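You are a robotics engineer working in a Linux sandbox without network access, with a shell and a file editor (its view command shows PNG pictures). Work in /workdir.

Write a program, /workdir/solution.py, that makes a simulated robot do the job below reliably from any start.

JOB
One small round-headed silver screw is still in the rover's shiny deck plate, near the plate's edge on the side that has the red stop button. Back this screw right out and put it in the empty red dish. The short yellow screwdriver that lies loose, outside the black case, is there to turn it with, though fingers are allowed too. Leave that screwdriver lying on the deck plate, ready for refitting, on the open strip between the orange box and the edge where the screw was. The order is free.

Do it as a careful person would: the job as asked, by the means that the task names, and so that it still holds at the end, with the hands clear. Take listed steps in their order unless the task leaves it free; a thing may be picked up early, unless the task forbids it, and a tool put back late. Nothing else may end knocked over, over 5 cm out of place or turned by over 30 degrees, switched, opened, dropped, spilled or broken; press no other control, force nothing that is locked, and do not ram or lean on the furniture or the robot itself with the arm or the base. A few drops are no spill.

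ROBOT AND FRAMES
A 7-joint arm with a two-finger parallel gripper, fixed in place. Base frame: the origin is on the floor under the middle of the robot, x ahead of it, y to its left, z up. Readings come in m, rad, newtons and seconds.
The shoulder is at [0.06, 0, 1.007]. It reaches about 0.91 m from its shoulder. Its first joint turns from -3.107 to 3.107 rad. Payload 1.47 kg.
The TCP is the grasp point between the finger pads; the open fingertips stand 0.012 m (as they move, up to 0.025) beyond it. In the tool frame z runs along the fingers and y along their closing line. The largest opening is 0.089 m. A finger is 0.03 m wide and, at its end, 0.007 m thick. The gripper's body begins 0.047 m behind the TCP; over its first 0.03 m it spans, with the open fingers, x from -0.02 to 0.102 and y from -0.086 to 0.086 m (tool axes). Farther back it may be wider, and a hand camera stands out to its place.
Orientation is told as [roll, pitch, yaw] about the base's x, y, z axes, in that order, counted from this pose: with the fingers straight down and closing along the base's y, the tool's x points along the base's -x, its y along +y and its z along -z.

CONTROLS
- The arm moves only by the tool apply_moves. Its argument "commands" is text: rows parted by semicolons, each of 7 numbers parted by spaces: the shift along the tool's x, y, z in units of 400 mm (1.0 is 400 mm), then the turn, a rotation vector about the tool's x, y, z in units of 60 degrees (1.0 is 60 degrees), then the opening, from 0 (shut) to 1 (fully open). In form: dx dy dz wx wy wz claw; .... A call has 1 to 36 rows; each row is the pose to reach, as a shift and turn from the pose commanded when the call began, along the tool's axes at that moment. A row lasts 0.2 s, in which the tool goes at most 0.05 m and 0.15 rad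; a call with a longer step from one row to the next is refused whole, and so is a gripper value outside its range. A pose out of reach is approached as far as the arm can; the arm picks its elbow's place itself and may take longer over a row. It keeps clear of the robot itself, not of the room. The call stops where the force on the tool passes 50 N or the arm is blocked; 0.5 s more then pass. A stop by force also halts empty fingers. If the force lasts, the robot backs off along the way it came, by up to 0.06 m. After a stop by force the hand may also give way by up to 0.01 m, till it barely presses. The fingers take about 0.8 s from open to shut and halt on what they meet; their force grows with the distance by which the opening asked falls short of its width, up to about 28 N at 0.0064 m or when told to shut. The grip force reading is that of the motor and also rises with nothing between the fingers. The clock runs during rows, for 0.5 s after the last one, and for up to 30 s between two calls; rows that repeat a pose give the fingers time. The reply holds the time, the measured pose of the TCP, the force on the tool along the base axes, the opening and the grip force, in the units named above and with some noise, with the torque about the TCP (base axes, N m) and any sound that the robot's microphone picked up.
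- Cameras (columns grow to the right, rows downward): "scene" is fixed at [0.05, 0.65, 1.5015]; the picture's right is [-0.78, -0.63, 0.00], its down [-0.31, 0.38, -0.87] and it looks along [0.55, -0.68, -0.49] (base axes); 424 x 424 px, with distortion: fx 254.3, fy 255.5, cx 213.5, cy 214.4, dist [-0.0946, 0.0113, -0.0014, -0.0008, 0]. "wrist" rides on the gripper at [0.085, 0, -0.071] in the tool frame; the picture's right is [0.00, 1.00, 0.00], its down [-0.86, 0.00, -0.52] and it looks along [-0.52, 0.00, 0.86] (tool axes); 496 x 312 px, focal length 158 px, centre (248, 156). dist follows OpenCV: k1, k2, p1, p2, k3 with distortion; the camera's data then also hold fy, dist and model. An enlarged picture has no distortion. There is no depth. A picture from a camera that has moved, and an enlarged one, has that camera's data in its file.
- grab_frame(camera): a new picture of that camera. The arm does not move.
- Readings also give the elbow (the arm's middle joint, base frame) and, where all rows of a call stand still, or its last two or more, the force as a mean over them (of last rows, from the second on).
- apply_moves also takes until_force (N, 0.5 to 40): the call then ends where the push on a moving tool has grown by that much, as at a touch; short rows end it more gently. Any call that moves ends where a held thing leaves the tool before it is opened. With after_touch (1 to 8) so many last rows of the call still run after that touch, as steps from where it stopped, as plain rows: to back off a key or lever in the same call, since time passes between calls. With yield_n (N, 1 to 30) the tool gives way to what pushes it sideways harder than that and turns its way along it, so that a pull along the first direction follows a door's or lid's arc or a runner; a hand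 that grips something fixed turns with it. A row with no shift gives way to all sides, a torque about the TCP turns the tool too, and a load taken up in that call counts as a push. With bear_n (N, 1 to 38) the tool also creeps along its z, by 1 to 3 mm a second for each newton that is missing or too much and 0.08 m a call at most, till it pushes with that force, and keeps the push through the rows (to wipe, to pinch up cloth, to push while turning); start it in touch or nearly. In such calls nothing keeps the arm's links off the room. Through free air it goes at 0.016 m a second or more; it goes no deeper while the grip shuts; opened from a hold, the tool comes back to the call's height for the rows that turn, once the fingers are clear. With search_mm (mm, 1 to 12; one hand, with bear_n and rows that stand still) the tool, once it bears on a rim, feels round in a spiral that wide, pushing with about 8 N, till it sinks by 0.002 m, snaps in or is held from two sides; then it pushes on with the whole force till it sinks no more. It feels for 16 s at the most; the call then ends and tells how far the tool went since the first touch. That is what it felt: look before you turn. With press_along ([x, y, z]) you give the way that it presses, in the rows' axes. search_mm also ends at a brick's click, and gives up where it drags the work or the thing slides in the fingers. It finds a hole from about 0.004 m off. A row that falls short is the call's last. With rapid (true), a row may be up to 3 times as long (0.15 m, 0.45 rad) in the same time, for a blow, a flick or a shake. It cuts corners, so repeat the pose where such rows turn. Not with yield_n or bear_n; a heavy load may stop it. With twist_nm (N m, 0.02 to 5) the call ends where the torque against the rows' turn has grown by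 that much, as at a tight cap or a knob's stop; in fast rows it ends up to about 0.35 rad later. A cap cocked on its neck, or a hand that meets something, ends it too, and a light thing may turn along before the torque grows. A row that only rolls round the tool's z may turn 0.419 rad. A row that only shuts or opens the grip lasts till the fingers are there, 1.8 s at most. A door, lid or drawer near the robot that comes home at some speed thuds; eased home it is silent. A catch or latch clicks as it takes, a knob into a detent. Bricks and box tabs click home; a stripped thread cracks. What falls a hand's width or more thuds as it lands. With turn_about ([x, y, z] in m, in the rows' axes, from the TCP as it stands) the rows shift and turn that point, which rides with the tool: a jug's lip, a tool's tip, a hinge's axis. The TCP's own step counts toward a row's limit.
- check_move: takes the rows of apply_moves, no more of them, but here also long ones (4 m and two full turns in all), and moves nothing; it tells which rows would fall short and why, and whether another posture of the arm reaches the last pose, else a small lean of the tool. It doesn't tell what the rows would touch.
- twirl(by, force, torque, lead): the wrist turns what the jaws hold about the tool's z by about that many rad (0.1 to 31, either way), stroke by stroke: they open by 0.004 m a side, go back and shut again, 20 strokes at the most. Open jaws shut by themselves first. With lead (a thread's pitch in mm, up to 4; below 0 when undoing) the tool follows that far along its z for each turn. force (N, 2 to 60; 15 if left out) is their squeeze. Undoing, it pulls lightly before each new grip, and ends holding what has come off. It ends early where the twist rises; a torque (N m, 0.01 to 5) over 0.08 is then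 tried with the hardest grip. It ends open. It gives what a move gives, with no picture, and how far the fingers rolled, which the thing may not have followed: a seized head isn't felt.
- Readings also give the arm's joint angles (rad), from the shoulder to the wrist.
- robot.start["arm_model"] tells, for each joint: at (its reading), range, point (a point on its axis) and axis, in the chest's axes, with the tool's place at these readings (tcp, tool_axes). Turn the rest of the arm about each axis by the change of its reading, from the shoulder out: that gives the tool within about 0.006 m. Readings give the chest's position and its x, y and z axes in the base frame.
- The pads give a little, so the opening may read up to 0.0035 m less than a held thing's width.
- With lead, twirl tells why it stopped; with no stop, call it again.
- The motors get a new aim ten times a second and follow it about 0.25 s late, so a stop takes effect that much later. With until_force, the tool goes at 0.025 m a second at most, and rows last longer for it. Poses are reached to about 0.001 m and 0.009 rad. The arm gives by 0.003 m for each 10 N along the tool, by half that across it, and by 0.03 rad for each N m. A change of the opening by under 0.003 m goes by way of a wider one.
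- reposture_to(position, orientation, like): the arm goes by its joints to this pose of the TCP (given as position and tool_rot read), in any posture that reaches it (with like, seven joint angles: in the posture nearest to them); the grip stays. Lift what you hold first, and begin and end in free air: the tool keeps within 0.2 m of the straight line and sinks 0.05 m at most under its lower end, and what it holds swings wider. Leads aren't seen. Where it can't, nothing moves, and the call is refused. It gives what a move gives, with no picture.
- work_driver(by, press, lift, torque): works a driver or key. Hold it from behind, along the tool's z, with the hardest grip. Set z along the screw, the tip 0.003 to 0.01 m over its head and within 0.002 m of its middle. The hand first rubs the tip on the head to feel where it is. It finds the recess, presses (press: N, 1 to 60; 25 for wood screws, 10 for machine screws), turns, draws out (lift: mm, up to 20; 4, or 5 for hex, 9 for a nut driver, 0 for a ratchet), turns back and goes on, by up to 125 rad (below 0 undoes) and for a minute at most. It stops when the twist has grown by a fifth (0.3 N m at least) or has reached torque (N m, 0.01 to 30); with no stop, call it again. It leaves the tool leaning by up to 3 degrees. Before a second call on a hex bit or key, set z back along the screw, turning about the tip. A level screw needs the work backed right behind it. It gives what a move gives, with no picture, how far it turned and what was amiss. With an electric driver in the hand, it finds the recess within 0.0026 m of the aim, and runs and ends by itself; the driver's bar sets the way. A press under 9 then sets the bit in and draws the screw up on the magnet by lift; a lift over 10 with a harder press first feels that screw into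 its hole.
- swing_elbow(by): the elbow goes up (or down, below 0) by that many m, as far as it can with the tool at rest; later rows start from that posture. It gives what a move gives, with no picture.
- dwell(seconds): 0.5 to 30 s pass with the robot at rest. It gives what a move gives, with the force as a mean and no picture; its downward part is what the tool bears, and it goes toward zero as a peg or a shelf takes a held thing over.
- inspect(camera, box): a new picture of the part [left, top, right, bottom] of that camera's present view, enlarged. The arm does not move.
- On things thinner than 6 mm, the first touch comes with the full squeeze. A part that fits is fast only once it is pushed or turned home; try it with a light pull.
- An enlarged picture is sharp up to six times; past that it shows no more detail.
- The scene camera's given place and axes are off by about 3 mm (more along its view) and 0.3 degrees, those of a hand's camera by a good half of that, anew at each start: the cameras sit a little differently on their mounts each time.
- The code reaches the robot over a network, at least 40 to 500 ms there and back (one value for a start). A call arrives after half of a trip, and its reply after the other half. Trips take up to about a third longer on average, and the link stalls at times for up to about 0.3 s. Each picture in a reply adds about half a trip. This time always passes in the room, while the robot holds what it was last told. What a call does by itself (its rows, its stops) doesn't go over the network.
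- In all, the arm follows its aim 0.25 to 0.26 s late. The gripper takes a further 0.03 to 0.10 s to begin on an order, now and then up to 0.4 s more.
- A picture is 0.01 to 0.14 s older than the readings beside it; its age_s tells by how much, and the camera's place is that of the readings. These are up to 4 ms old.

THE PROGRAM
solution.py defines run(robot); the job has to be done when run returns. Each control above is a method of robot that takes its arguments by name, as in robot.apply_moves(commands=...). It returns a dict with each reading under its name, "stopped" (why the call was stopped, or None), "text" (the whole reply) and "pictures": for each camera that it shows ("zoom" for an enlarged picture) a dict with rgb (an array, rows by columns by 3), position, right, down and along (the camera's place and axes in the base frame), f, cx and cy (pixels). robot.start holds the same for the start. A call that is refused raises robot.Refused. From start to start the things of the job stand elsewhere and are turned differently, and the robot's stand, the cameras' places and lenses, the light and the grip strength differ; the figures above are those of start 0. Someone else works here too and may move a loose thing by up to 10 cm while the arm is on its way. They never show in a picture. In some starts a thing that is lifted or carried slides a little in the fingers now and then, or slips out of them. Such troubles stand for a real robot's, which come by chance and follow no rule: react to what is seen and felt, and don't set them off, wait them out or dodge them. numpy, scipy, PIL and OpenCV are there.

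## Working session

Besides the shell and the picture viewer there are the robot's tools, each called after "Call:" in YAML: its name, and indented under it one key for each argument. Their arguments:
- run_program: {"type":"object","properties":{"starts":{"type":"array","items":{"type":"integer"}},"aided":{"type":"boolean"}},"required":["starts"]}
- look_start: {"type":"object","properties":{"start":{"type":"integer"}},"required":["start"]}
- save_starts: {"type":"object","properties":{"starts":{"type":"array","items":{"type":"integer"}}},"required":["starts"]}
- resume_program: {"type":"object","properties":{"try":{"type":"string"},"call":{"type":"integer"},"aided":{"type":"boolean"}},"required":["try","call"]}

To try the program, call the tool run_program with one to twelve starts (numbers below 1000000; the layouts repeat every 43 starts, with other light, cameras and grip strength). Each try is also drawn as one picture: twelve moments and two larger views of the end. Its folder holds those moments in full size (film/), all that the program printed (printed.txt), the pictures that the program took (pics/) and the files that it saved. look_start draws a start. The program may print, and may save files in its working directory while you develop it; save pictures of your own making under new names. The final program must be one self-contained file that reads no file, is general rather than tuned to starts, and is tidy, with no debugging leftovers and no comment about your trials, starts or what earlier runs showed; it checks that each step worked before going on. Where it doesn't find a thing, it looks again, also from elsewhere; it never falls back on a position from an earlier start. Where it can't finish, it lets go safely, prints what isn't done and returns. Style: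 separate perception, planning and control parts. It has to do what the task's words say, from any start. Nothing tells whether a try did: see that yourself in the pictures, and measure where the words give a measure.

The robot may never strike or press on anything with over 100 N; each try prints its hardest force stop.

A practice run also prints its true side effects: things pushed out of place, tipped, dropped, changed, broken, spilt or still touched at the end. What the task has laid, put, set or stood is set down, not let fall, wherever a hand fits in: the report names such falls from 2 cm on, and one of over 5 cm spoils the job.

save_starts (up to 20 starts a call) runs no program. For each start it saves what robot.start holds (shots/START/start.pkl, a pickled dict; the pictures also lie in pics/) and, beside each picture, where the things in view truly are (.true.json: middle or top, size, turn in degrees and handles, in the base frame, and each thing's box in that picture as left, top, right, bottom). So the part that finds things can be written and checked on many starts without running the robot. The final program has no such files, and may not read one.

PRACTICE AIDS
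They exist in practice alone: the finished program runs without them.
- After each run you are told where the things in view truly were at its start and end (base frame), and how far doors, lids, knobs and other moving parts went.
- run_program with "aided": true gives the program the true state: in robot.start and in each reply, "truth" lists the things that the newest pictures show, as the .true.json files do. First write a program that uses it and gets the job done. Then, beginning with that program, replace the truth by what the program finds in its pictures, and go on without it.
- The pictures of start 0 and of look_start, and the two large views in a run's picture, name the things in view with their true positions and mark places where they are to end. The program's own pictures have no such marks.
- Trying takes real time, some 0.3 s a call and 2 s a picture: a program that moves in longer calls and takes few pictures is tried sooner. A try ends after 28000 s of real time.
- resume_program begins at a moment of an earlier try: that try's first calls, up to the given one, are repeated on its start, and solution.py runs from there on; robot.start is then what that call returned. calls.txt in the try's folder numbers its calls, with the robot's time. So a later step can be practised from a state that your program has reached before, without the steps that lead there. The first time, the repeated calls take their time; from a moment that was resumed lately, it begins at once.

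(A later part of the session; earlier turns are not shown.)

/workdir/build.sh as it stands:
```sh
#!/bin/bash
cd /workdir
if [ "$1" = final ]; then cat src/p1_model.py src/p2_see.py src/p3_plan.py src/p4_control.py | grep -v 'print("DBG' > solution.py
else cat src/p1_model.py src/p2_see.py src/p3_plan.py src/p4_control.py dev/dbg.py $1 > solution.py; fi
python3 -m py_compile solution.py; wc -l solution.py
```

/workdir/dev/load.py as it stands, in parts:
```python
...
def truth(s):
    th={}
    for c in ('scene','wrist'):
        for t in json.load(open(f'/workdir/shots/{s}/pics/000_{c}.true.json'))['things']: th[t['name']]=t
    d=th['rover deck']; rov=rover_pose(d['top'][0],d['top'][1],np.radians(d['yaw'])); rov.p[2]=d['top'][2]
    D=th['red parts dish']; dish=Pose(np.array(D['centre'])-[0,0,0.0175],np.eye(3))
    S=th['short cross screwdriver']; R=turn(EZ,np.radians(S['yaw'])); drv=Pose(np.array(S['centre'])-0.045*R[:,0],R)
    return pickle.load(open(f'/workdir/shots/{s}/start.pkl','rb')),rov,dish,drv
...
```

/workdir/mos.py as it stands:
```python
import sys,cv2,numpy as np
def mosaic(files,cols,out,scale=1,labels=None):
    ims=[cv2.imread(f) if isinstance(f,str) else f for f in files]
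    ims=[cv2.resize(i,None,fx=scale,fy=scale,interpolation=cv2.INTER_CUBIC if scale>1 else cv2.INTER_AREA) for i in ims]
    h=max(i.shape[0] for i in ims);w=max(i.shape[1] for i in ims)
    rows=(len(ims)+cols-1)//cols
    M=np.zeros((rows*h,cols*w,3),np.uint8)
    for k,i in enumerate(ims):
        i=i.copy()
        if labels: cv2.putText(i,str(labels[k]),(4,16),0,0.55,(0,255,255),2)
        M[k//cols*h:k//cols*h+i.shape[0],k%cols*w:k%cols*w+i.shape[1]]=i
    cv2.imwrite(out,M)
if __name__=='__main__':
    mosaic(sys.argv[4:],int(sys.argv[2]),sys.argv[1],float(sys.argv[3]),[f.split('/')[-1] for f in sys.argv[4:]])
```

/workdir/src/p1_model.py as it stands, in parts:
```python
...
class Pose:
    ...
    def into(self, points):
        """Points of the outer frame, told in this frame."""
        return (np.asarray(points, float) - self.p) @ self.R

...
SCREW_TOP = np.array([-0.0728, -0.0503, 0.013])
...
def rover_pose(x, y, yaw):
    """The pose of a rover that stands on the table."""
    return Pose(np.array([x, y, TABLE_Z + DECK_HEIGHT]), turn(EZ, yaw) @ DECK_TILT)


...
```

```bash
cd /workdir; cat src/p4_control.py; cat dev/load.py dev/viz.py tmp/t.py
```

```text
# ======================================================================================
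# Control
# ======================================================================================

TABLE = Pose(TABLE_Z * EZ, np.eye(3))
SCREW_OPENING = 0.02


class Trouble(Exception):
    """A step did not work."""


class Arm:
    """The robot's controls in terms of poses, with the latest readings."""

    def __init__(self, robot):
        self.robot, self.kin, self.opening = robot, Kinematics(robot.start), FULL_OPENING
        self.note(robot.start)

    def note(self, reply, aimed=None):
        self.q, self.width = np.array(reply["joint angles"]), reply["width"]
        self.force = np.array(reply.get("mean force", reply["wrist_force"]))
        self.stopped = reply["stopped"]
        self.at = Pose(np.array(reply["position"]),
                       Rotation.from_euler("xyz", reply["tool_rot"]).as_matrix() @ FINGERS_DOWN)
        self.aimed = self.at if self.stopped or aimed is None else aimed

    def follow(self, rows, **options):
        """Run rows of (pose, opening). True if they ran to their end."""
        lines = []
        for pose, opening in rows:
            step = relative(self.aimed, pose)
            numbers = np.r_[step.p / 0.4, Rotation.from_matrix(step.R).as_rotvec() / (np.pi / 3), opening / FULL_OPENING]
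            lines.append(" ".join(f"{n:.6f}" for n in numbers))
        self.note(self.robot.apply_moves(commands="; ".join(lines), **options), rows[-1][0])
        self.opening = rows[-1][1]
        return not self.stopped

    def glide(self, pose, step=0.015, hold=0, **options):
        """Go straight to a pose near by. True if nothing stopped the hand."""
        start, change = self.aimed, relative(self.aimed, pose)
        spin = Rotation.from_matrix(change.R).as_rotvec()
        count = int(min(30, 1 + max(np.linalg.norm(change.p) / step, np.linalg.norm(spin) / 0.13)))
        rows = [(Pose(start.out(t * change.p), start.R @ Rotation.from_rotvec(t * spin).as_matrix()), self.opening)
                for t in np.linspace(0, 1, count + 1)[1:]]
        return self.follow(rows + rows[-1:] * hold, **options)

    def settle(self, pose):
        """Go to a pose in free air, and take out what the arm's give has left over."""
        self.glide(pose)
        self.aimed = self.at
        self.glide(pose, hold=2)

    def grip(self, opening):
        self.follow([(self.aimed, opening)] * 3)

    def swing(self, q, halvings=2):
        """Go straight by the joints to the posture q."""
        pose = self.kin.tool(q)
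        try:
            reply = self.robot.reposture_to(
                position=pose.p.tolist(), like=q.tolist(),
                orientation=Rotation.from_matrix(pose.R @ FINGERS_DOWN).as_euler("xyz").tolist())
        except self.robot.Refused as refusal:
            if not halvings:
                raise Trouble(f"the arm refused a move ({refusal})")
            self.swing((self.q + q) / 2, halvings - 1)
            return self.swing(q, halvings - 1)
        self.note(reply, pose)
        if self.stopped:
            raise Trouble(f"the arm was stopped ({self.stopped})")

    def hand(self):
        spheres = hand_spheres(self.width)
        return np.c_[self.at.out(spheres[:, :3]), spheres[:, 3]]

    def look(self, camera="wrist"):
        return View(self.robot.grab_frame(camera=camera)["pictures"][camera], self.hand())

    def look_closely(self, point, span):
        """An enlarged picture from the hand's camera that shows about this span round a point."""
        lens = self.robot.start["pictures"]["wrist"]
        size = np.array(lens["rgb"].shape[1::-1], float)
        local = EYE.into(self.at.into(point))
        half = size / 2 * np.clip(lens["f"] * span / local[2] / size[1], 1 / 6, 0.9)
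        middle = np.clip([lens["cx"], lens["cy"]] + lens["f"] * local[:2] / max(local[2], 0.01), half, size - half)
        reply = self.robot.inspect(camera="wrist", box=np.r_[middle - half, middle + half].tolist())
        return View(reply["pictures"]["zoom"], self.hand())


class Job:
    """The steps of the job, with what is known of the things so far."""

    def __init__(self, robot):
        self.arm = Arm(robot)
        self.start_views = [View(robot.start["pictures"][name], self.arm.hand()) for name in ("wrist", "scene")]
        self.rover = self.dish = self.driver = self.held = None

    # ---- moving ----

    def space(self, width=None, with_driver=True):
        loose = driver_spheres(self.driver) if with_driver and self.driver is not None else None
        return Space(self.arm.kin, self.rover, width or max(self.arm.width, 0.01), self.dish, loose, self.held)

    def travel(self, space, goals, changed=lambda: False):
        """Go to the first of the goal postures that has a clear way, and return its index.

        changed is asked after each leg; if it says yes, the move is broken off and None returned.
        """
        for index, goal in enumerate(goals):
            stops = plan_path(space, self.arm.q, goal)
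            if stops is None:
                continue
            for q in stops:
                self.arm.swing(q)
                if changed() or np.abs(self.arm.q - q).max() > 0.3:
                    return None
            return index
        raise Trouble("no clear way for the arm")

    def look_from(self, eye, target):
        """Aim the hand's camera; both places are told in the rover's frame. True if it got there."""
        space = self.space()
        goals = plan_look(space, self.arm.q, self.rover.out(eye), self.rover.out(target))
        try:
            return self.travel(space, goals) is not None
        except Trouble:
            return False

    # ---- the rover ----

    def find_rover(self):
        arm, views = self.arm, self.start_views
        for roll in (0.8, -1.6, 0):
            self.rover, score = see_rover(views, arm.kin.points[0])
            if score > 0.4:
                break
            if not roll:
                raise Trouble("the rover was not found")
            arm.glide(Pose(arm.aimed.p + 0.05 * EZ, arm.aimed.R @ turn(EZ, roll * -np.sign(arm.q[6]))))
            views = [arm.look(), arm.look("scene")]
        arm.grip(SCREW_OPENING)
        for eye in ([0.06, -0.14, 0.25], [0.0, -0.17, 0.24], [0.12, -0.12, 0.28]):
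            if self.look_from(eye, BUTTON):
                view = arm.look_closely(self.rover.out(BUTTON), 0.16)
                ray = see_button(view, self.rover)
                if ray is not None:
                    break
        else:
            raise Trouble("the stop button was not found")
        button = self.rover.out(BUTTON)
        self.rover = self.rover.shifted(view.on_plane(ray, button) - button)
        self.rover = rover_through(self.find_screw(), view.eye.p, ray)

    def find_screw(self):
        """The top of the screw's head, from sightings that agree."""
        sightings, near = [], Pose(self.rover.out(SCREW_TOP), self.rover.R)
        for eye in ([-0.01, -0.13, 0.21], [-0.13, -0.13, 0.21], [-0.07, -0.17, 0.2], [-0.03, -0.1, 0.25],
                    [-0.12, -0.1, 0.25]):
            if not self.look_from(eye, SCREW_TOP):
                continue
            view = self.arm.look_closely(near.p, 0.06)
            sighting = view.eye.p, see_screw_heads(view, near, 0.022)
            for earlier in sightings:
                top = match_screw(earlier, sighting, self.rover)
                if top is not None:
                    return top
            sightings.append(sighting)
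        raise Trouble("the screw was not found")

    # ---- the screw ----

    def line_up_on_screw(self):
        """Bring the hand over the screw. Returns the tool's poses for the first grip and over it."""
        arm, up = self.arm, self.rover.R[:, 2]
        top = self.rover.out(SCREW_TOP)
        space = self.space(SCREW_OPENING)
        ways = plan_strokes(space, arm.q, top)
        taken = self.travel(space, [q for q, _ in ways])
        if taken is None:
            raise Trouble("the arm did not get over the screw")
        hover, R = arm.aimed, ways[taken][1]
        points, tools = [], []
        for roll in (-STROKE, 0):
            arm.glide(Pose(hover.p, hover.R @ turn(EZ, roll)), hold=1)
            view = arm.look_closely(top, 0.03)
            heads = see_screw_heads(view, Pose(top, self.rover.R), 0.007)
            if heads:
                points.append(view.on_plane(heads[0][0], top, up))
                tools.append(arm.at)
        if len(points) == 2:
            top = axis_from_turned_sightings(points, tools, up)
        arm.grip(0.0)

        def over(height):
            return Pose(top - height * R[:, 2], R)

        arm.settle(over(FINGER_REACH + 0.006))
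        if arm.glide(over(FINGER_REACH - 0.007), step=0.0007, until_force=2.5):
            raise Trouble("the fingertips did not meet the screw")
        top = top + up * (np.dot(arm.at.p - top, up) - SHUT_REACH)
        arm.glide(over(FINGER_REACH + 0.003))
        arm.grip(SCREW_OPENING)
        self.rover = self.rover.shifted(top - self.rover.out(SCREW_TOP))
        return over(SCREW_GRIP), hover

    def unscrew(self):
        """Turn the screw with the fingers, stroke by stroke, till a light pull lifts it out."""
        grip, hover = self.line_up_on_screw()
        arm, up = self.arm, self.rover.R[:, 2]
        arm.settle(grip.shifted(0.0095 * up))
        if not arm.glide(grip, step=0.002, until_force=5):
            raise Trouble("the fingers met something beside the screw")
        arm.grip(SCREW_OPENING)
        rest = arm.force

        def turned(share, lift):
            return Pose(grip.p + lift * up, grip.R @ turn(EZ, -share * STROKE))

        def holds_back():
            if abs(arm.width - SCREW_HEAD) > 0.002:
                raise Trouble("the fingers are not on the screw's head")
            print("DBG", (arm.force - rest).round(2), arm.width, grip.into(arm.at.p).round(4), arm.q.round(2))
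            return abs(np.dot(arm.force - rest, up)) > 0.8

        for _ in range(60):
            stroke = [(turned(t, 0.0015 * t), 0.0) for t in (0, 0, 1 / 3, 2 / 3, 1, 1, 1, 1)]
            if not arm.follow(stroke):
                raise Trouble("a stroke was stopped")
            if not holds_back():
                arm.glide(turned(1, 0.004), hold=3)
                if not holds_back():
                    arm.glide(turned(1, 0.014), step=0.004)
                    arm.glide(Pose(hover.p, hover.R @ turn(EZ, -STROKE)))
                    if arm.width < SCREW_HEAD - 0.003:
                        raise Trouble("the fingers came off the screw")
                    self.held = SCREW_IN_HAND
                    return
            grip = grip.shifted(0.0008 * STROKE / (2 * np.pi) * up)
            arm.follow([(turned(t, 0), SCREW_OPENING) for t in (1, 1, 1, 2 / 3, 1 / 3, 0)])
        raise Trouble("the screw did not come free")

    # ---- the dish ----

    def dish_moved(self, view):
        """Take in what a view shows of the dish. True if it is not where it was thought to be."""
        seen = see_dish(view, self.rover)
        if seen is None:
            return False
        dish, share = seen
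        nearness = share / max(np.linalg.norm(dish.p - view.eye.p), 0.15)
        shift = 1.0 if self.dish is None else np.linalg.norm(dish.p - self.dish.p)
        print("DBG dish", self.rover.into(dish.p), round(share, 2), round(nearness, 2), round(shift, 4))
        if shift > 0.004 + 0.012 / nearness:
            self.dish = dish
            return True
        return False

    def find_dish(self):
        for eye, target in DISH_LOOKS:
            if self.look_from(eye, target):
                self.dish = None
                if self.dish_moved(self.arm.look()):
                    return
        raise Trouble("the dish was not found")

    def check_held(self, width):
        if self.arm.width < width:
            self.held = None
            raise Trouble("it slipped out of the fingers")

    def put_screw_in_dish(self):
        arm = self.arm

        def changed():
            self.check_held(0.002)
            return np.linalg.norm(arm.at.p - self.dish.p) < 0.3 and self.dish_moved(arm.look())

        near = False
        for _ in range(8):
            space = self.space(SCREW_OPENING)
            goals = (plan_hover(space, arm.q, 0) if near else []) or plan_hover(space, arm.q, 320)
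            if self.travel(space, goals, changed) is not None:
                break
            near = np.linalg.norm(arm.at.p - self.dish.p) < 0.15
        else:
            raise Trouble("the hand did not get over the dish")
        hover = arm.aimed
        if not arm.glide(arm.kin.tool(plan_lowering(space, arm.q)), step=0.004, until_force=3):
            arm.glide(arm.aimed.shifted(0.003 * EZ))
        print("DBG drop", screw_over_dish(space, arm.q), arm.stopped)
        arm.grip(SCREW_OPENING - 0.002)
        self.held = None
        arm.glide(hover)
        arm.look_closely(self.dish.p, 0.14)

    # ---- the screwdriver ----

    def driver_in(self, view):
        return see_driver(view, view.past_rover(self.rover, TABLE_Z + 2 * HANDLE_RADIUS), TABLE)

    def find_driver(self):
        for eye, target in DISH_LOOKS:
            if self.look_from(eye, target):
                self.driver = self.driver_in(self.arm.look())
                if self.driver is not None:
                    return
        raise Trouble("the screwdriver was not found")

    def driver_moved(self):
        """Look at the screwdriver on the table. True if it is not where it was thought to be."""
        distance = np.linalg.norm(self.arm.at.p - self.driver.p)
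        if distance > 0.2:
            return False
        seen = self.driver_in(self.arm.look())
        if seen is None:
            return False
        change = relative(self.driver, seen)
        print("DBG driver", change.p, change.R[1, 0])
        self.driver = seen
        return np.linalg.norm(change.p) > 0.008 or change.R[0, 0] < np.cos(0.1)

    def pick_driver(self):
        """Grip the screwdriver and lift it. Returns its pose in the tool's frame."""
        arm = self.arm
        for _ in range(6):
            planned = self.driver
            approaches = plan_pick(self.space(DRIVER_OPENING, with_driver=False), arm.q, planned)
            taken = self.travel(self.space(DRIVER_OPENING), [q for q, _ in approaches], self.driver_moved)
            if taken is not None:
                break
        else:
            raise Trouble("the hand did not get over the screwdriver")
        grip = relative(planned, approaches[taken][1])
        grip = Pose(self.driver.out(grip.p), self.driver.R @ grip.R)
        arm.grip(DRIVER_OPENING)
        arm.settle(grip.shifted(-0.03 * grip.R[:, 2]))
        if not arm.glide(grip, step=0.004, until_force=4):
            print("DBG touch at pick", grip.into(arm.at.p))
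            arm.glide(arm.aimed.shifted(0.0015 * EZ))
        arm.grip(0.0)
        held = relative(arm.at, self.driver)
        held.p[1] = 0
        print("DBG picked", arm.width, held.p)
        self.held, self.driver = driver_spheres(held), None
        arm.glide(arm.aimed.shifted(-0.03 * grip.R[:, 2] + 0.01 * EZ), step=0.008)
        self.check_held(0.012)
        return held

    def lay_driver(self, held):
        arm, up = self.arm, self.rover.R[:, 2]
        space = self.space(RELEASE_OPENING)
        approaches = plan_laying(space, arm.q, held)
        taken = self.travel(space, [q for q, _ in approaches], lambda: self.check_held(0.012))
        if taken is None:
            raise Trouble("the hand did not get over the deck")
        before, pose = arm.aimed, approaches[taken][1]
        arm.look()
        if arm.glide(pose.shifted(0.012 * up), step=0.005, until_force=3):
            arm.glide(pose.shifted(-0.006 * up), step=0.001, until_force=2)
        print("DBG laid", arm.stopped, self.rover.R.T @ (arm.at.p - pose.p), self.rover.R.T @ pose.R[:, 2])
        arm.glide(arm.aimed.shifted(0.001 * up))
        arm.grip(RELEASE_OPENING)
        self.held = None
        arm.glide(arm.aimed.shifted(-0.025 * pose.R[:, 2]), step=0.005)
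        arm.look()

    def withdraw(self):
        self.look_from([-0.02, -0.16, 0.24], [-0.02, -0.01, 0.0])
        self.arm.look_closely(self.rover.p, 0.2)


SHUT_REACH = 0.024
DISH_LOOKS = (([-0.05, -0.33, -0.03], [-0.05, -0.14, -0.32]), ([-0.02, -0.27, -0.14], [-0.12, 0.0, -0.32]),
              ([-0.08, -0.27, -0.14], [0.08, -0.05, -0.31]))


def run(robot):
    job = Job(robot)
    job.find_rover()
    for view in job.start_views[::-1]:
        job.dish_moved(view)
        job.driver = job.driver_in(view) or job.driver
    if job.dish is None:
        job.find_dish()
    job.unscrew()
    try:
        job.put_screw_in_dish()
    except Trouble as trouble:
        print("Not done:", trouble)
        return
    if job.driver is None:
        job.find_driver()
    job.lay_driver(job.pick_driver())
    job.withdraw()
import sys,json,pickle,glob,time,os
for _f in ('p1_model','p2_see','p3_plan','p4_control'):
    if os.path.exists(f'/workdir/src/{_f}.py'): exec(compile(open(f'/workdir/src/{_f}.py').read(),_f,'exec'))
np.set_printoptions(precision=4,suppress=True,linewidth=170)
sys.path.insert(0,'/workdir')
from mos import mosaic
def loadpic(f):
    d=json.load(open(f[:-4]+'.json')); p={k:(np.array(v,float) if isinstance(v,list) else v) for k,v in d.items()}
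    p['rgb']=cv2.imread(f)[:,:,::-1].copy(); p['file']=f; return p
def pproj(pic,P):
    d=np.asarray(P,float)-pic['position']; z=d@pic['along']
    return np.stack([pic['cx']+pic['f']*(d@pic['right'])/z, pic['cy']+pic['f']*(d@pic['down'])/z],-1),z
STARTS=[s for s in sorted(int(x) for x in os.listdir('/workdir/shots')) if os.path.exists(f'/workdir/shots/{s}/start.pkl')]
def truth(s):
    th={}
    for c in ('scene','wrist'):
        for t in json.load(open(f'/workdir/shots/{s}/pics/000_{c}.true.json'))['things']: th[t['name']]=t
    d=th['rover deck']; rov=rover_pose(d['top'][0],d['top'][1],np.radians(d['yaw'])); rov.p[2]=d['top'][2]
    D=th['red parts dish']; dish=Pose(np.array(D['centre'])-[0,0,0.0175],np.eye(3))
    S=th['short cross screwdriver']; R=turn(EZ,np.radians(S['yaw'])); drv=Pose(np.array(S['centre'])-0.045*R[:,0],R)
    return pickle.load(open(f'/workdir/shots/{s}/start.pkl','rb')),rov,dish,drv
def hand_at(r):
    P=Pose(np.array(r['position']),Rotation.from_euler('xyz',r['tool_rot']).as_matrix()@FINGERS_DOWN); h=hand_spheres(r['width']); return np.c_[P.out(h[:,:3]),h[:,3]]
def yaw_of(P): return np.degrees(np.arctan2(P.R[1,0],P.R[0,0]))
def dyaw(a,b): return (yaw_of(a)-yaw_of(b)+180)%360-180
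def draw3(sp,qs,S=620):
    out=[]
    for (a,b),rng in (((0,1),((-0.5,0.4),(-0.75,0.2))),((1,2),((-0.75,0.2),(-0.36,0.45))),((0,2),((-0.5,0.4),(-0.36,0.45)))):
        W,H=int((rng[0][1]-rng[0][0])*S),int((rng[1][1]-rng[1][0])*S); im=np.full((H,W,3),255,np.uint8)
        px=lambda p:(int((p[a]-rng[0][0])*S),int((rng[1][1]-p[b])*S))
        def hull(P,c): cv2.polylines(im,[cv2.convexHull(np.array([px(p) for p in P]))],True,c,1)
        for B in ROVER_BOXES: cv2.rectangle(im,px(B[0::2]),px(B[1::2]),(150,150,150),1)
        for w in WHEELS[:2]: hull([w+p[[0,2,1]] for z in(-1,1) for p in ring(WHEEL_RADIUS,z*WHEEL_HALF_WIDTH)],(0,0,0))
        for g in ROVER_LEGS: hull([np.array([g[k],y,g[k+1]])+p[[0,2,1]] for k in(0,2) for y in g[4:6] for p in ring(g[6],0)],(90,90,90))
        for r in ROVER_RODS: cv2.line(im,px(r[:3]),px(r[3:6]),(180,180,180),int(2*r[6]*S))
        if sp.dish is not None: hull(sp.rover.into(sp.dish.out(np.r_[ring(DISH_RIM,DISH_HEIGHT),ring(DISH_FOOT,0)])),(0,0,255))
        if sp.loose is not None:
            for l in sp.loose: cv2.circle(im,px(sp.rover.into(l[:3])),int(l[3]*S),(0,200,200),-1)
            at,_=sp.kin.carry(np.array([q]),sp.centres,sp.link); room=sp.gaps(at)[0][0]
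            for c,r,l,g in zip(sp.rover.into(at[0]),sp.radii,sp.link,room):
                cv2.circle(im,px(c),int(r*S),(255,0,255) if g<0.012 else (200,100,0) if l==6 else (0,160,0),1)
        out.append(im)
    H=max(i.shape[0] for i in out)
    return np.concatenate([np.pad(i,((0,H-i.shape[0]),(0,4),(0,0))) for i in out],1)
exec(open('dev/load.py').read())
for s in (1,11,12,14,15,16,17,18,19):
    st,rov,dish,drv=truth(s); kin=Kinematics(st); now=np.array(st['joint angles']); t=time.time()
    sp=Space(kin,rov,0.02); S=plan_strokes(sp,now,rov.out(SCREW_TOP)); q=S[0]
    x=rov.R.T@kin.tool(q).R[:,0]
    print(s,'stroke',len(S),q.round(2),'yaw %.2f'%np.arctan2(x[0],-x[1]),'room',sp.clearance(q+np.outer(np.linspace(0,-1.2,13),np.eye(7)[6]),True).min().round(3),'path',len(plan_path(sp,now,q) or []),'t %.1f'%(time.time()-t)); t=time.time()
    sp=Space(kin,rov,0.018,dish=dish,loose=driver_spheres(drv),held=SCREW_IN_HAND); H=plan_hover(sp,q,300)
    for h in H:
        p=plan_path(sp,q,h)
        if p: 
            l=plan_lowering(sp,h); P=kin.tool(l); print('   dish',len(H),h.round(2),'legs',len(p),np.round(screw_over_dish(sp,h),3),'->',np.round(screw_over_dish(sp,l),3),'pitch %.0f camup %.2f'%(np.degrees(np.arcsin(-P.R[2,2])),P.R[2,0]),sp.clearance(l),sp.clearance(l,True),'t %.1f'%(time.time()-t)); break
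        print('   no path')
    else: print('   DISH FAILED',len(H))
    t=time.time(); sp=Space(kin,rov,DRIVER_OPENING,dish=dish); A=plan_pick(sp,now,drv)
    if not A: print('   PICK FAILED'); continue
    b,pose=A[0]; held=relative(pose,drv); print('   pick',len(A),b.round(2),'z in drv',drv.R.T@pose.R[:,2],'x',(drv.R.T@pose.R[:,0])[0].round(1),sp.clearance(posture_near(sp,pose,b),True),'legs',len(plan_path(sp,now,b) or []),'t %.1f'%(time.time()-t)); t=time.time()
    sp=Space(kin,rov,RELEASE_OPENING,dish=dish,held=driver_spheres(held)); A=plan_laying(sp,b,held)
    if not A: print('   LAY FAILED'); continue
    c,pose=A[0]; print('   lay',len(A),c.round(2),'z',rov.R.T@pose.R[:,2],'handle',rov.into(pose.out(held.p)),sp.clearance(posture_near(sp,pose,c),True),'legs',len(plan_path(sp,b,c) or []),'t %.1f'%(time.time()-t),flush=True)
```

View /workdir/runs/014_start1/film.png

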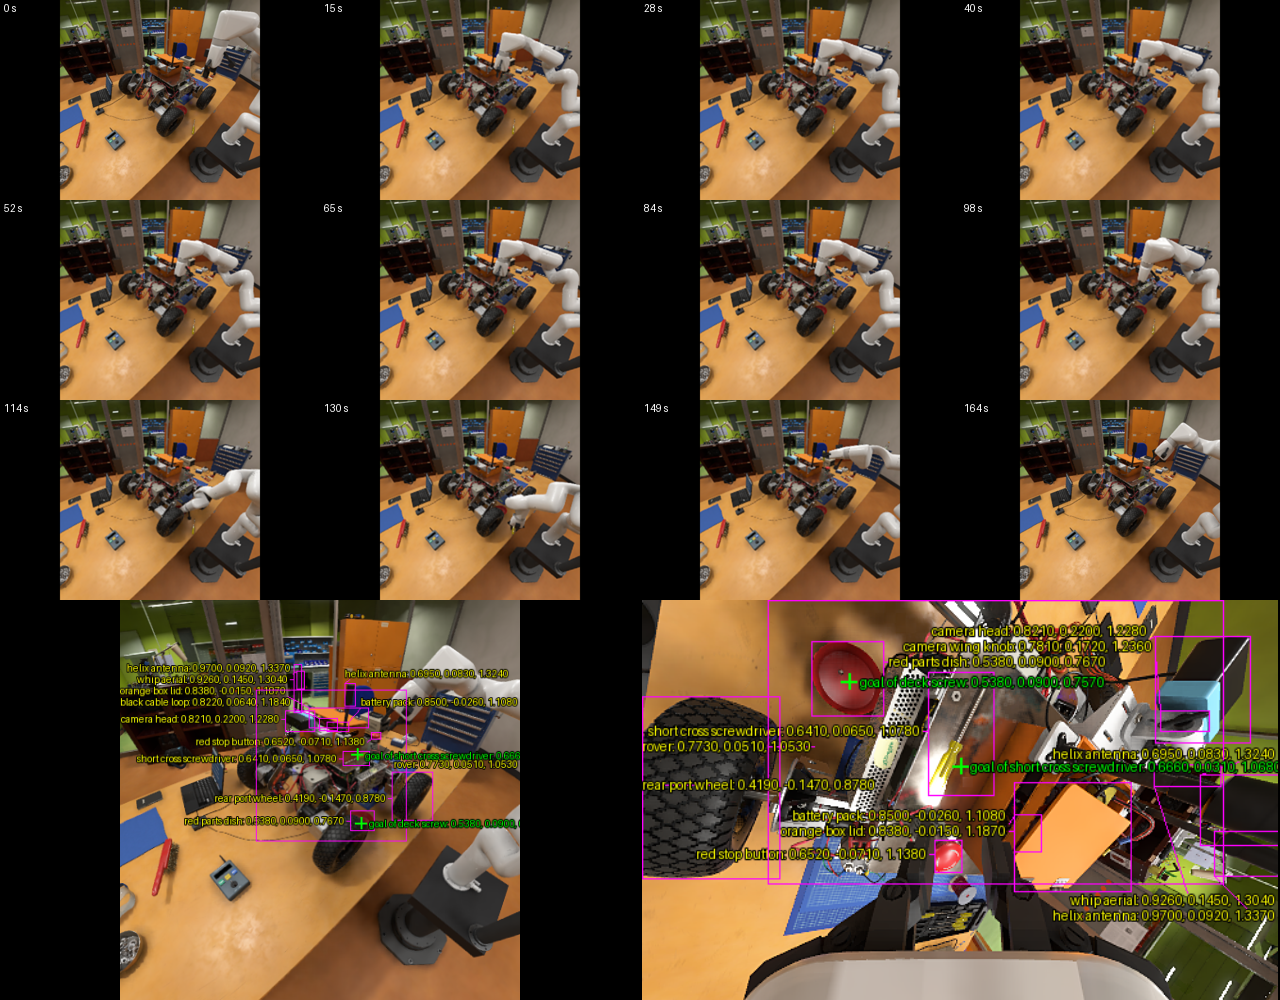

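```bash
cd /workdir; ls runs/014_start1 runs/014_start1/pics | head -80; cat mos.py; python3 -c "
import glob,cv2
from mos import mosaic
f=sorted(glob.glob('runs/014_start1/pics/*.png'))
print(f)
"; tail -5 runs/014_start1/printed.txt | cut -c1-2500
```

```text
runs/014_start1:
calls.txt
film
film.png
pics
printed.txt
solution.py

runs/014_start1/pics:
000_scene.json
000_scene.png
000_wrist.json
000_wrist.png
004_zoom.json
004_zoom.png
006_zoom.json
006_zoom.png
008_zoom.json
008_zoom.png
012_zoom.json
012_zoom.png
015_zoom.json
015_zoom.png
069_wrist.json
069_wrist.png
072_wrist.json
072_wrist.png
074_wrist.json
074_wrist.png
079_zoom.json
079_zoom.png
082_wrist.json
082_wrist.png
084_wrist.json
084_wrist.png
086_wrist.json
086_wrist.png
107_wrist.json
107_wrist.png
114_wrist.json
114_wrist.png
116_zoom.json
116_zoom.png
import sys,cv2,numpy as np
def mosaic(files,cols,out,scale=1,labels=None):
    ims=[cv2.imread(f) if isinstance(f,str) else f for f in files]
    ims=[cv2.resize(i,None,fx=scale,fy=scale,interpolation=cv2.INTER_CUBIC if scale>1 else cv2.INTER_AREA) for i in ims]
    h=max(i.shape[0] for i in ims);w=max(i.shape[1] for i in ims)
    rows=(len(ims)+cols-1)//cols
    M=np.zeros((rows*h,cols*w,3),np.uint8)
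    for k,i in enumerate(ims):
        i=i.copy()
        if labels: cv2.putText(i,str(labels[k]),(4,16),0,0.55,(0,255,255),2)
        M[k//cols*h:k//cols*h+i.shape[0],k%cols*w:k%cols*w+i.shape[1]]=i
    cv2.imwrite(out,M)
if __name__=='__main__':
    mosaic(sys.argv[4:],int(sys.argv[2]),sys.argv[1],float(sys.argv[3]),[f.split('/')[-1] for f in sys.argv[4:]])
['runs/014_start1/pics/000_scene.png', 'runs/014_start1/pics/000_wrist.png', 'runs/014_start1/pics/004_zoom.png', 'runs/014_start1/pics/006_zoom.png', 'runs/014_start1/pics/008_zoom.png', 'runs/014_start1/pics/012_zoom.png', 'runs/014_start1/pics/015_zoom.png', 'runs/014_start1/pics/069_wrist.png', 'runs/014_start1/pics/072_wrist.png', 'runs/014_start1/pics/074_wrist.png', 'runs/014_start1/pics/079_zoom.png', 'runs/014_start1/pics/082_wrist.png', 'runs/014_start1/pics/084_wrist.png', 'runs/014_start1/pics/086_wrist.png', 'runs/014_start1/pics/107_wrist.png', 'runs/014_start1/pics/114_wrist.png', 'runs/014_start1/pics/116_zoom.png']
  #91 grab_fr [('deck screw', [0.52, 0.098, 0.765], 169.0, 180), ('red parts di', [0.538, 0.09, 0.767], -144.0, 0), ('short cross ', [0.641, 0.065, 1.078], 90.0, 25), ('rover deck', [0.666, 0.031, 1.068], -90.0, None), ('red stop but', [0.652, -0.071, 1.138], None, None), ('black cable ', [0.822, 0.064, 1.184], None, None), ('rover', [0.773, 0.051, 1.053], -90.0, 5), ('orange box l', [0.838, -0.015, 1.187], None, None), ('battery pack', [0.85, -0.026, 1.108], -90.0, 5), ('helix antenn', [0.695, 0.083, 1.324], -90.0, 5), ('camera head', [0.821, 0.22, 1.228], None, None), ('rear port wh', [0.419, -0.147, 0.878], None, None), ('whip aerial', [0.926, 0.145, 1.304], -90.0, 5), ('computer mou', [0.757, 0.163, 0.769], -106.0, 0), ('helix antenn', [0.97, 0.092, 1.337], -90.0, 5), ('front port w',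 [0.469, 0.32, 0.878], None, None)]
>> withdraw
>> look_from [-0.02, -0.16, 0.24] [-0.02, -0.01, 0.0]
  #92 repos t=163.6 [ 0.5703 -0.014   1.2372] q [ 0.76 -0.21 -0.82  1.6   0.21  1.26 -2.21] F [0.0, 0.0, 1.0] w 0.0297 dq 0.01  
  #93 inspect [('red parts di', [0.538, 0.09, 0.767], -144.0, 0), ('short cross ', [0.641, 0.065, 1.078], 90.0, 25), ('rover deck', [0.666, 0.031, 1.068], -90.0, None), ('red stop but', [0.652, -0.071, 1.138], None, None), ('helix antenn', [0.695, 0.083, 1.324], -90.0, 5), ('black cable ', [0.822, 0.064, 1.184], None, None), ('orange box l', [0.838, -0.015, 1.187], None, None), ('battery pack', [0.85, -0.026, 1.108], -90.0, 5), ('camera head', [0.821, 0.22, 1.228], None, None), ('rover', [0.773, 0.051, 1.053], -90.0, 5), ('whip aerial', [0.926, 0.145, 1.304], -90.0, 5), ('rear port wh', [0.419, -0.147, 0.878], None, None), ('helix antenn', [0.97, 0.092, 1.337], -90.0, 5)]
```

```bash
cd /workdir; P=runs/014_start1/pics; python3 - <<'E'
import cv2
from mos import mosaic
P='runs/014_start1/pics/'
n=['069_wrist','072_wrist','074_wrist','079_zoom','082_wrist','086_wrist','107_wrist','114_wrist','116_zoom']
ims=[cv2.resize(cv2.imread(P+x+'.png'),(496,312),interpolation=cv2.INTER_AREA) for x in n]
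print([cv2.imread(P+x+'.png').shape for x in n])
mosaic(ims,3,'tmp/m.png',1,n)
E
```

```text
[(312, 496, 3), (312, 496, 3), (312, 496, 3), (312, 496, 3), (312, 496, 3), (312, 496, 3), (312, 496, 3), (312, 496, 3), (312, 496, 3)]
```

View /workdir/tmp/m.png

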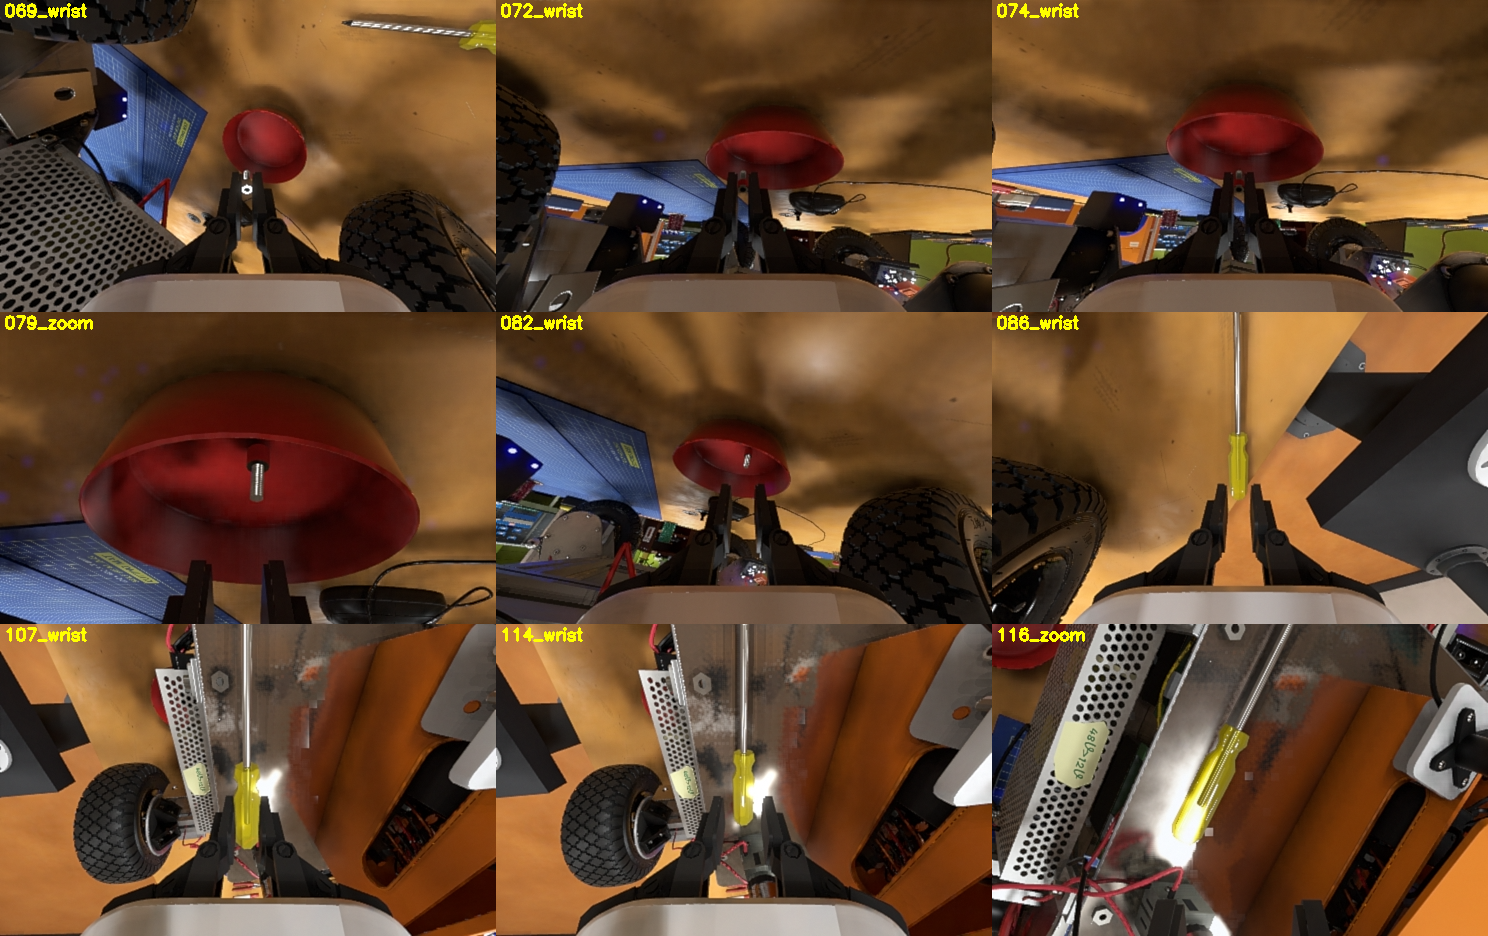

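```bash
cd /workdir; cat > dev/dbg.py <<'E'


# ---- development only ----
np.set_printoptions(precision=4, suppress=True, linewidth=200)
_run = run
def run(robot):
    import time, traceback
    class Spy:
        def __init__(s): s.start=robot.start; s.Refused=robot.Refused; s.n=0; s.truth={}; s.rov=None; s.show(robot.start)
        def show(s,r):
            out=[]
            for t in r.get('truth',[]):
                if t['name']=='rover deck' and s.rov is None:
                    s.rov=rover_pose(t['top'][0],t['top'][1],np.radians(t['yaw'])); s.rov.p[2]=t['top'][2]; s.yaw=t['yaw']
            for t in r.get('truth',[]):
                if t['name'] in('deck screw','red parts dish','short cross screwdriver','rover deck','computer mouse') and s.rov is not None:
                    c=np.array(t.get('centre',t.get('top'))); key=(tuple(c),t.get('yaw'),t.get('tilt'))
                    if s.truth.get(t['name'])!=key:
                        s.truth[t['name']]=key; out.append('%s %s yaw %.0f tilt %s'%(t['name'][:10],s.rov.into(c).round(3),(t['yaw']-s.yaw+180)%360-180,t.get('tilt')))
            if out: print('      TRUE',' | '.join(out))
        def __getattr__(s,name):
            f=getattr(robot,name)
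            def g(**kw):
                try: r=f(**kw)
                except robot.Refused as e:
                    print('   REFUSED',name,e,np.round(kw.get('like',0),2)); raise
                s.n+=1
                if 'position' in r:
                    extra=''
                    if name=='reposture_to': extra='dq %.2f'%np.abs(np.array(r['joint angles'])-kw['like']).max()
                    p=np.array(r['position'])
                    if s.rov is not None: p=s.rov.into(p)
                    print('  #%d %s t=%.1f'%(s.n,name[:5],r['time']),p,'q',np.round(r['joint angles'],2),'F',r['wrist_force'],'w',r['width'],extra,(r['stopped'] or '')[:70], [x for x in r['text'].split('\n') if 'sound' in x or 'heard' in x or 'micro' in x] or '')
                else:
                    print('  #%d %s'%(s.n,name[:7]))
                s.show(r)
                return r
            return g
    for cls in (Job,):
      for nm in [n for n in vars(cls) if n[0]!='_' and callable(getattr(cls,n)) and n not in('space','travel','check_held','dish_moved','driver_moved','driver_in')]:
        def wrap(f,nm=nm):
            def g(self,*a,**k):
                print('>>',nm,*[x for x in a if isinstance(x,(list,tuple,str,float,int))]); r=f(self,*a,**k)
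                if nm in('find_rover','line_up_on_screw'): print('<<',nm,'rover',self.rover.p,np.degrees(np.arctan2(self.rover.R[1,0],self.rover.R[0,0])),'screw top',self.rover.out(SCREW_TOP))
                return r
            return g
        if not hasattr(cls,'_wrapped'): setattr(cls,nm,wrap(getattr(cls,nm)))
      cls._wrapped=True
    try: _run(Spy())
    except Exception: print('CRASH',traceback.format_exc())
E
./build.sh
```

```text
1381 solution.py
```

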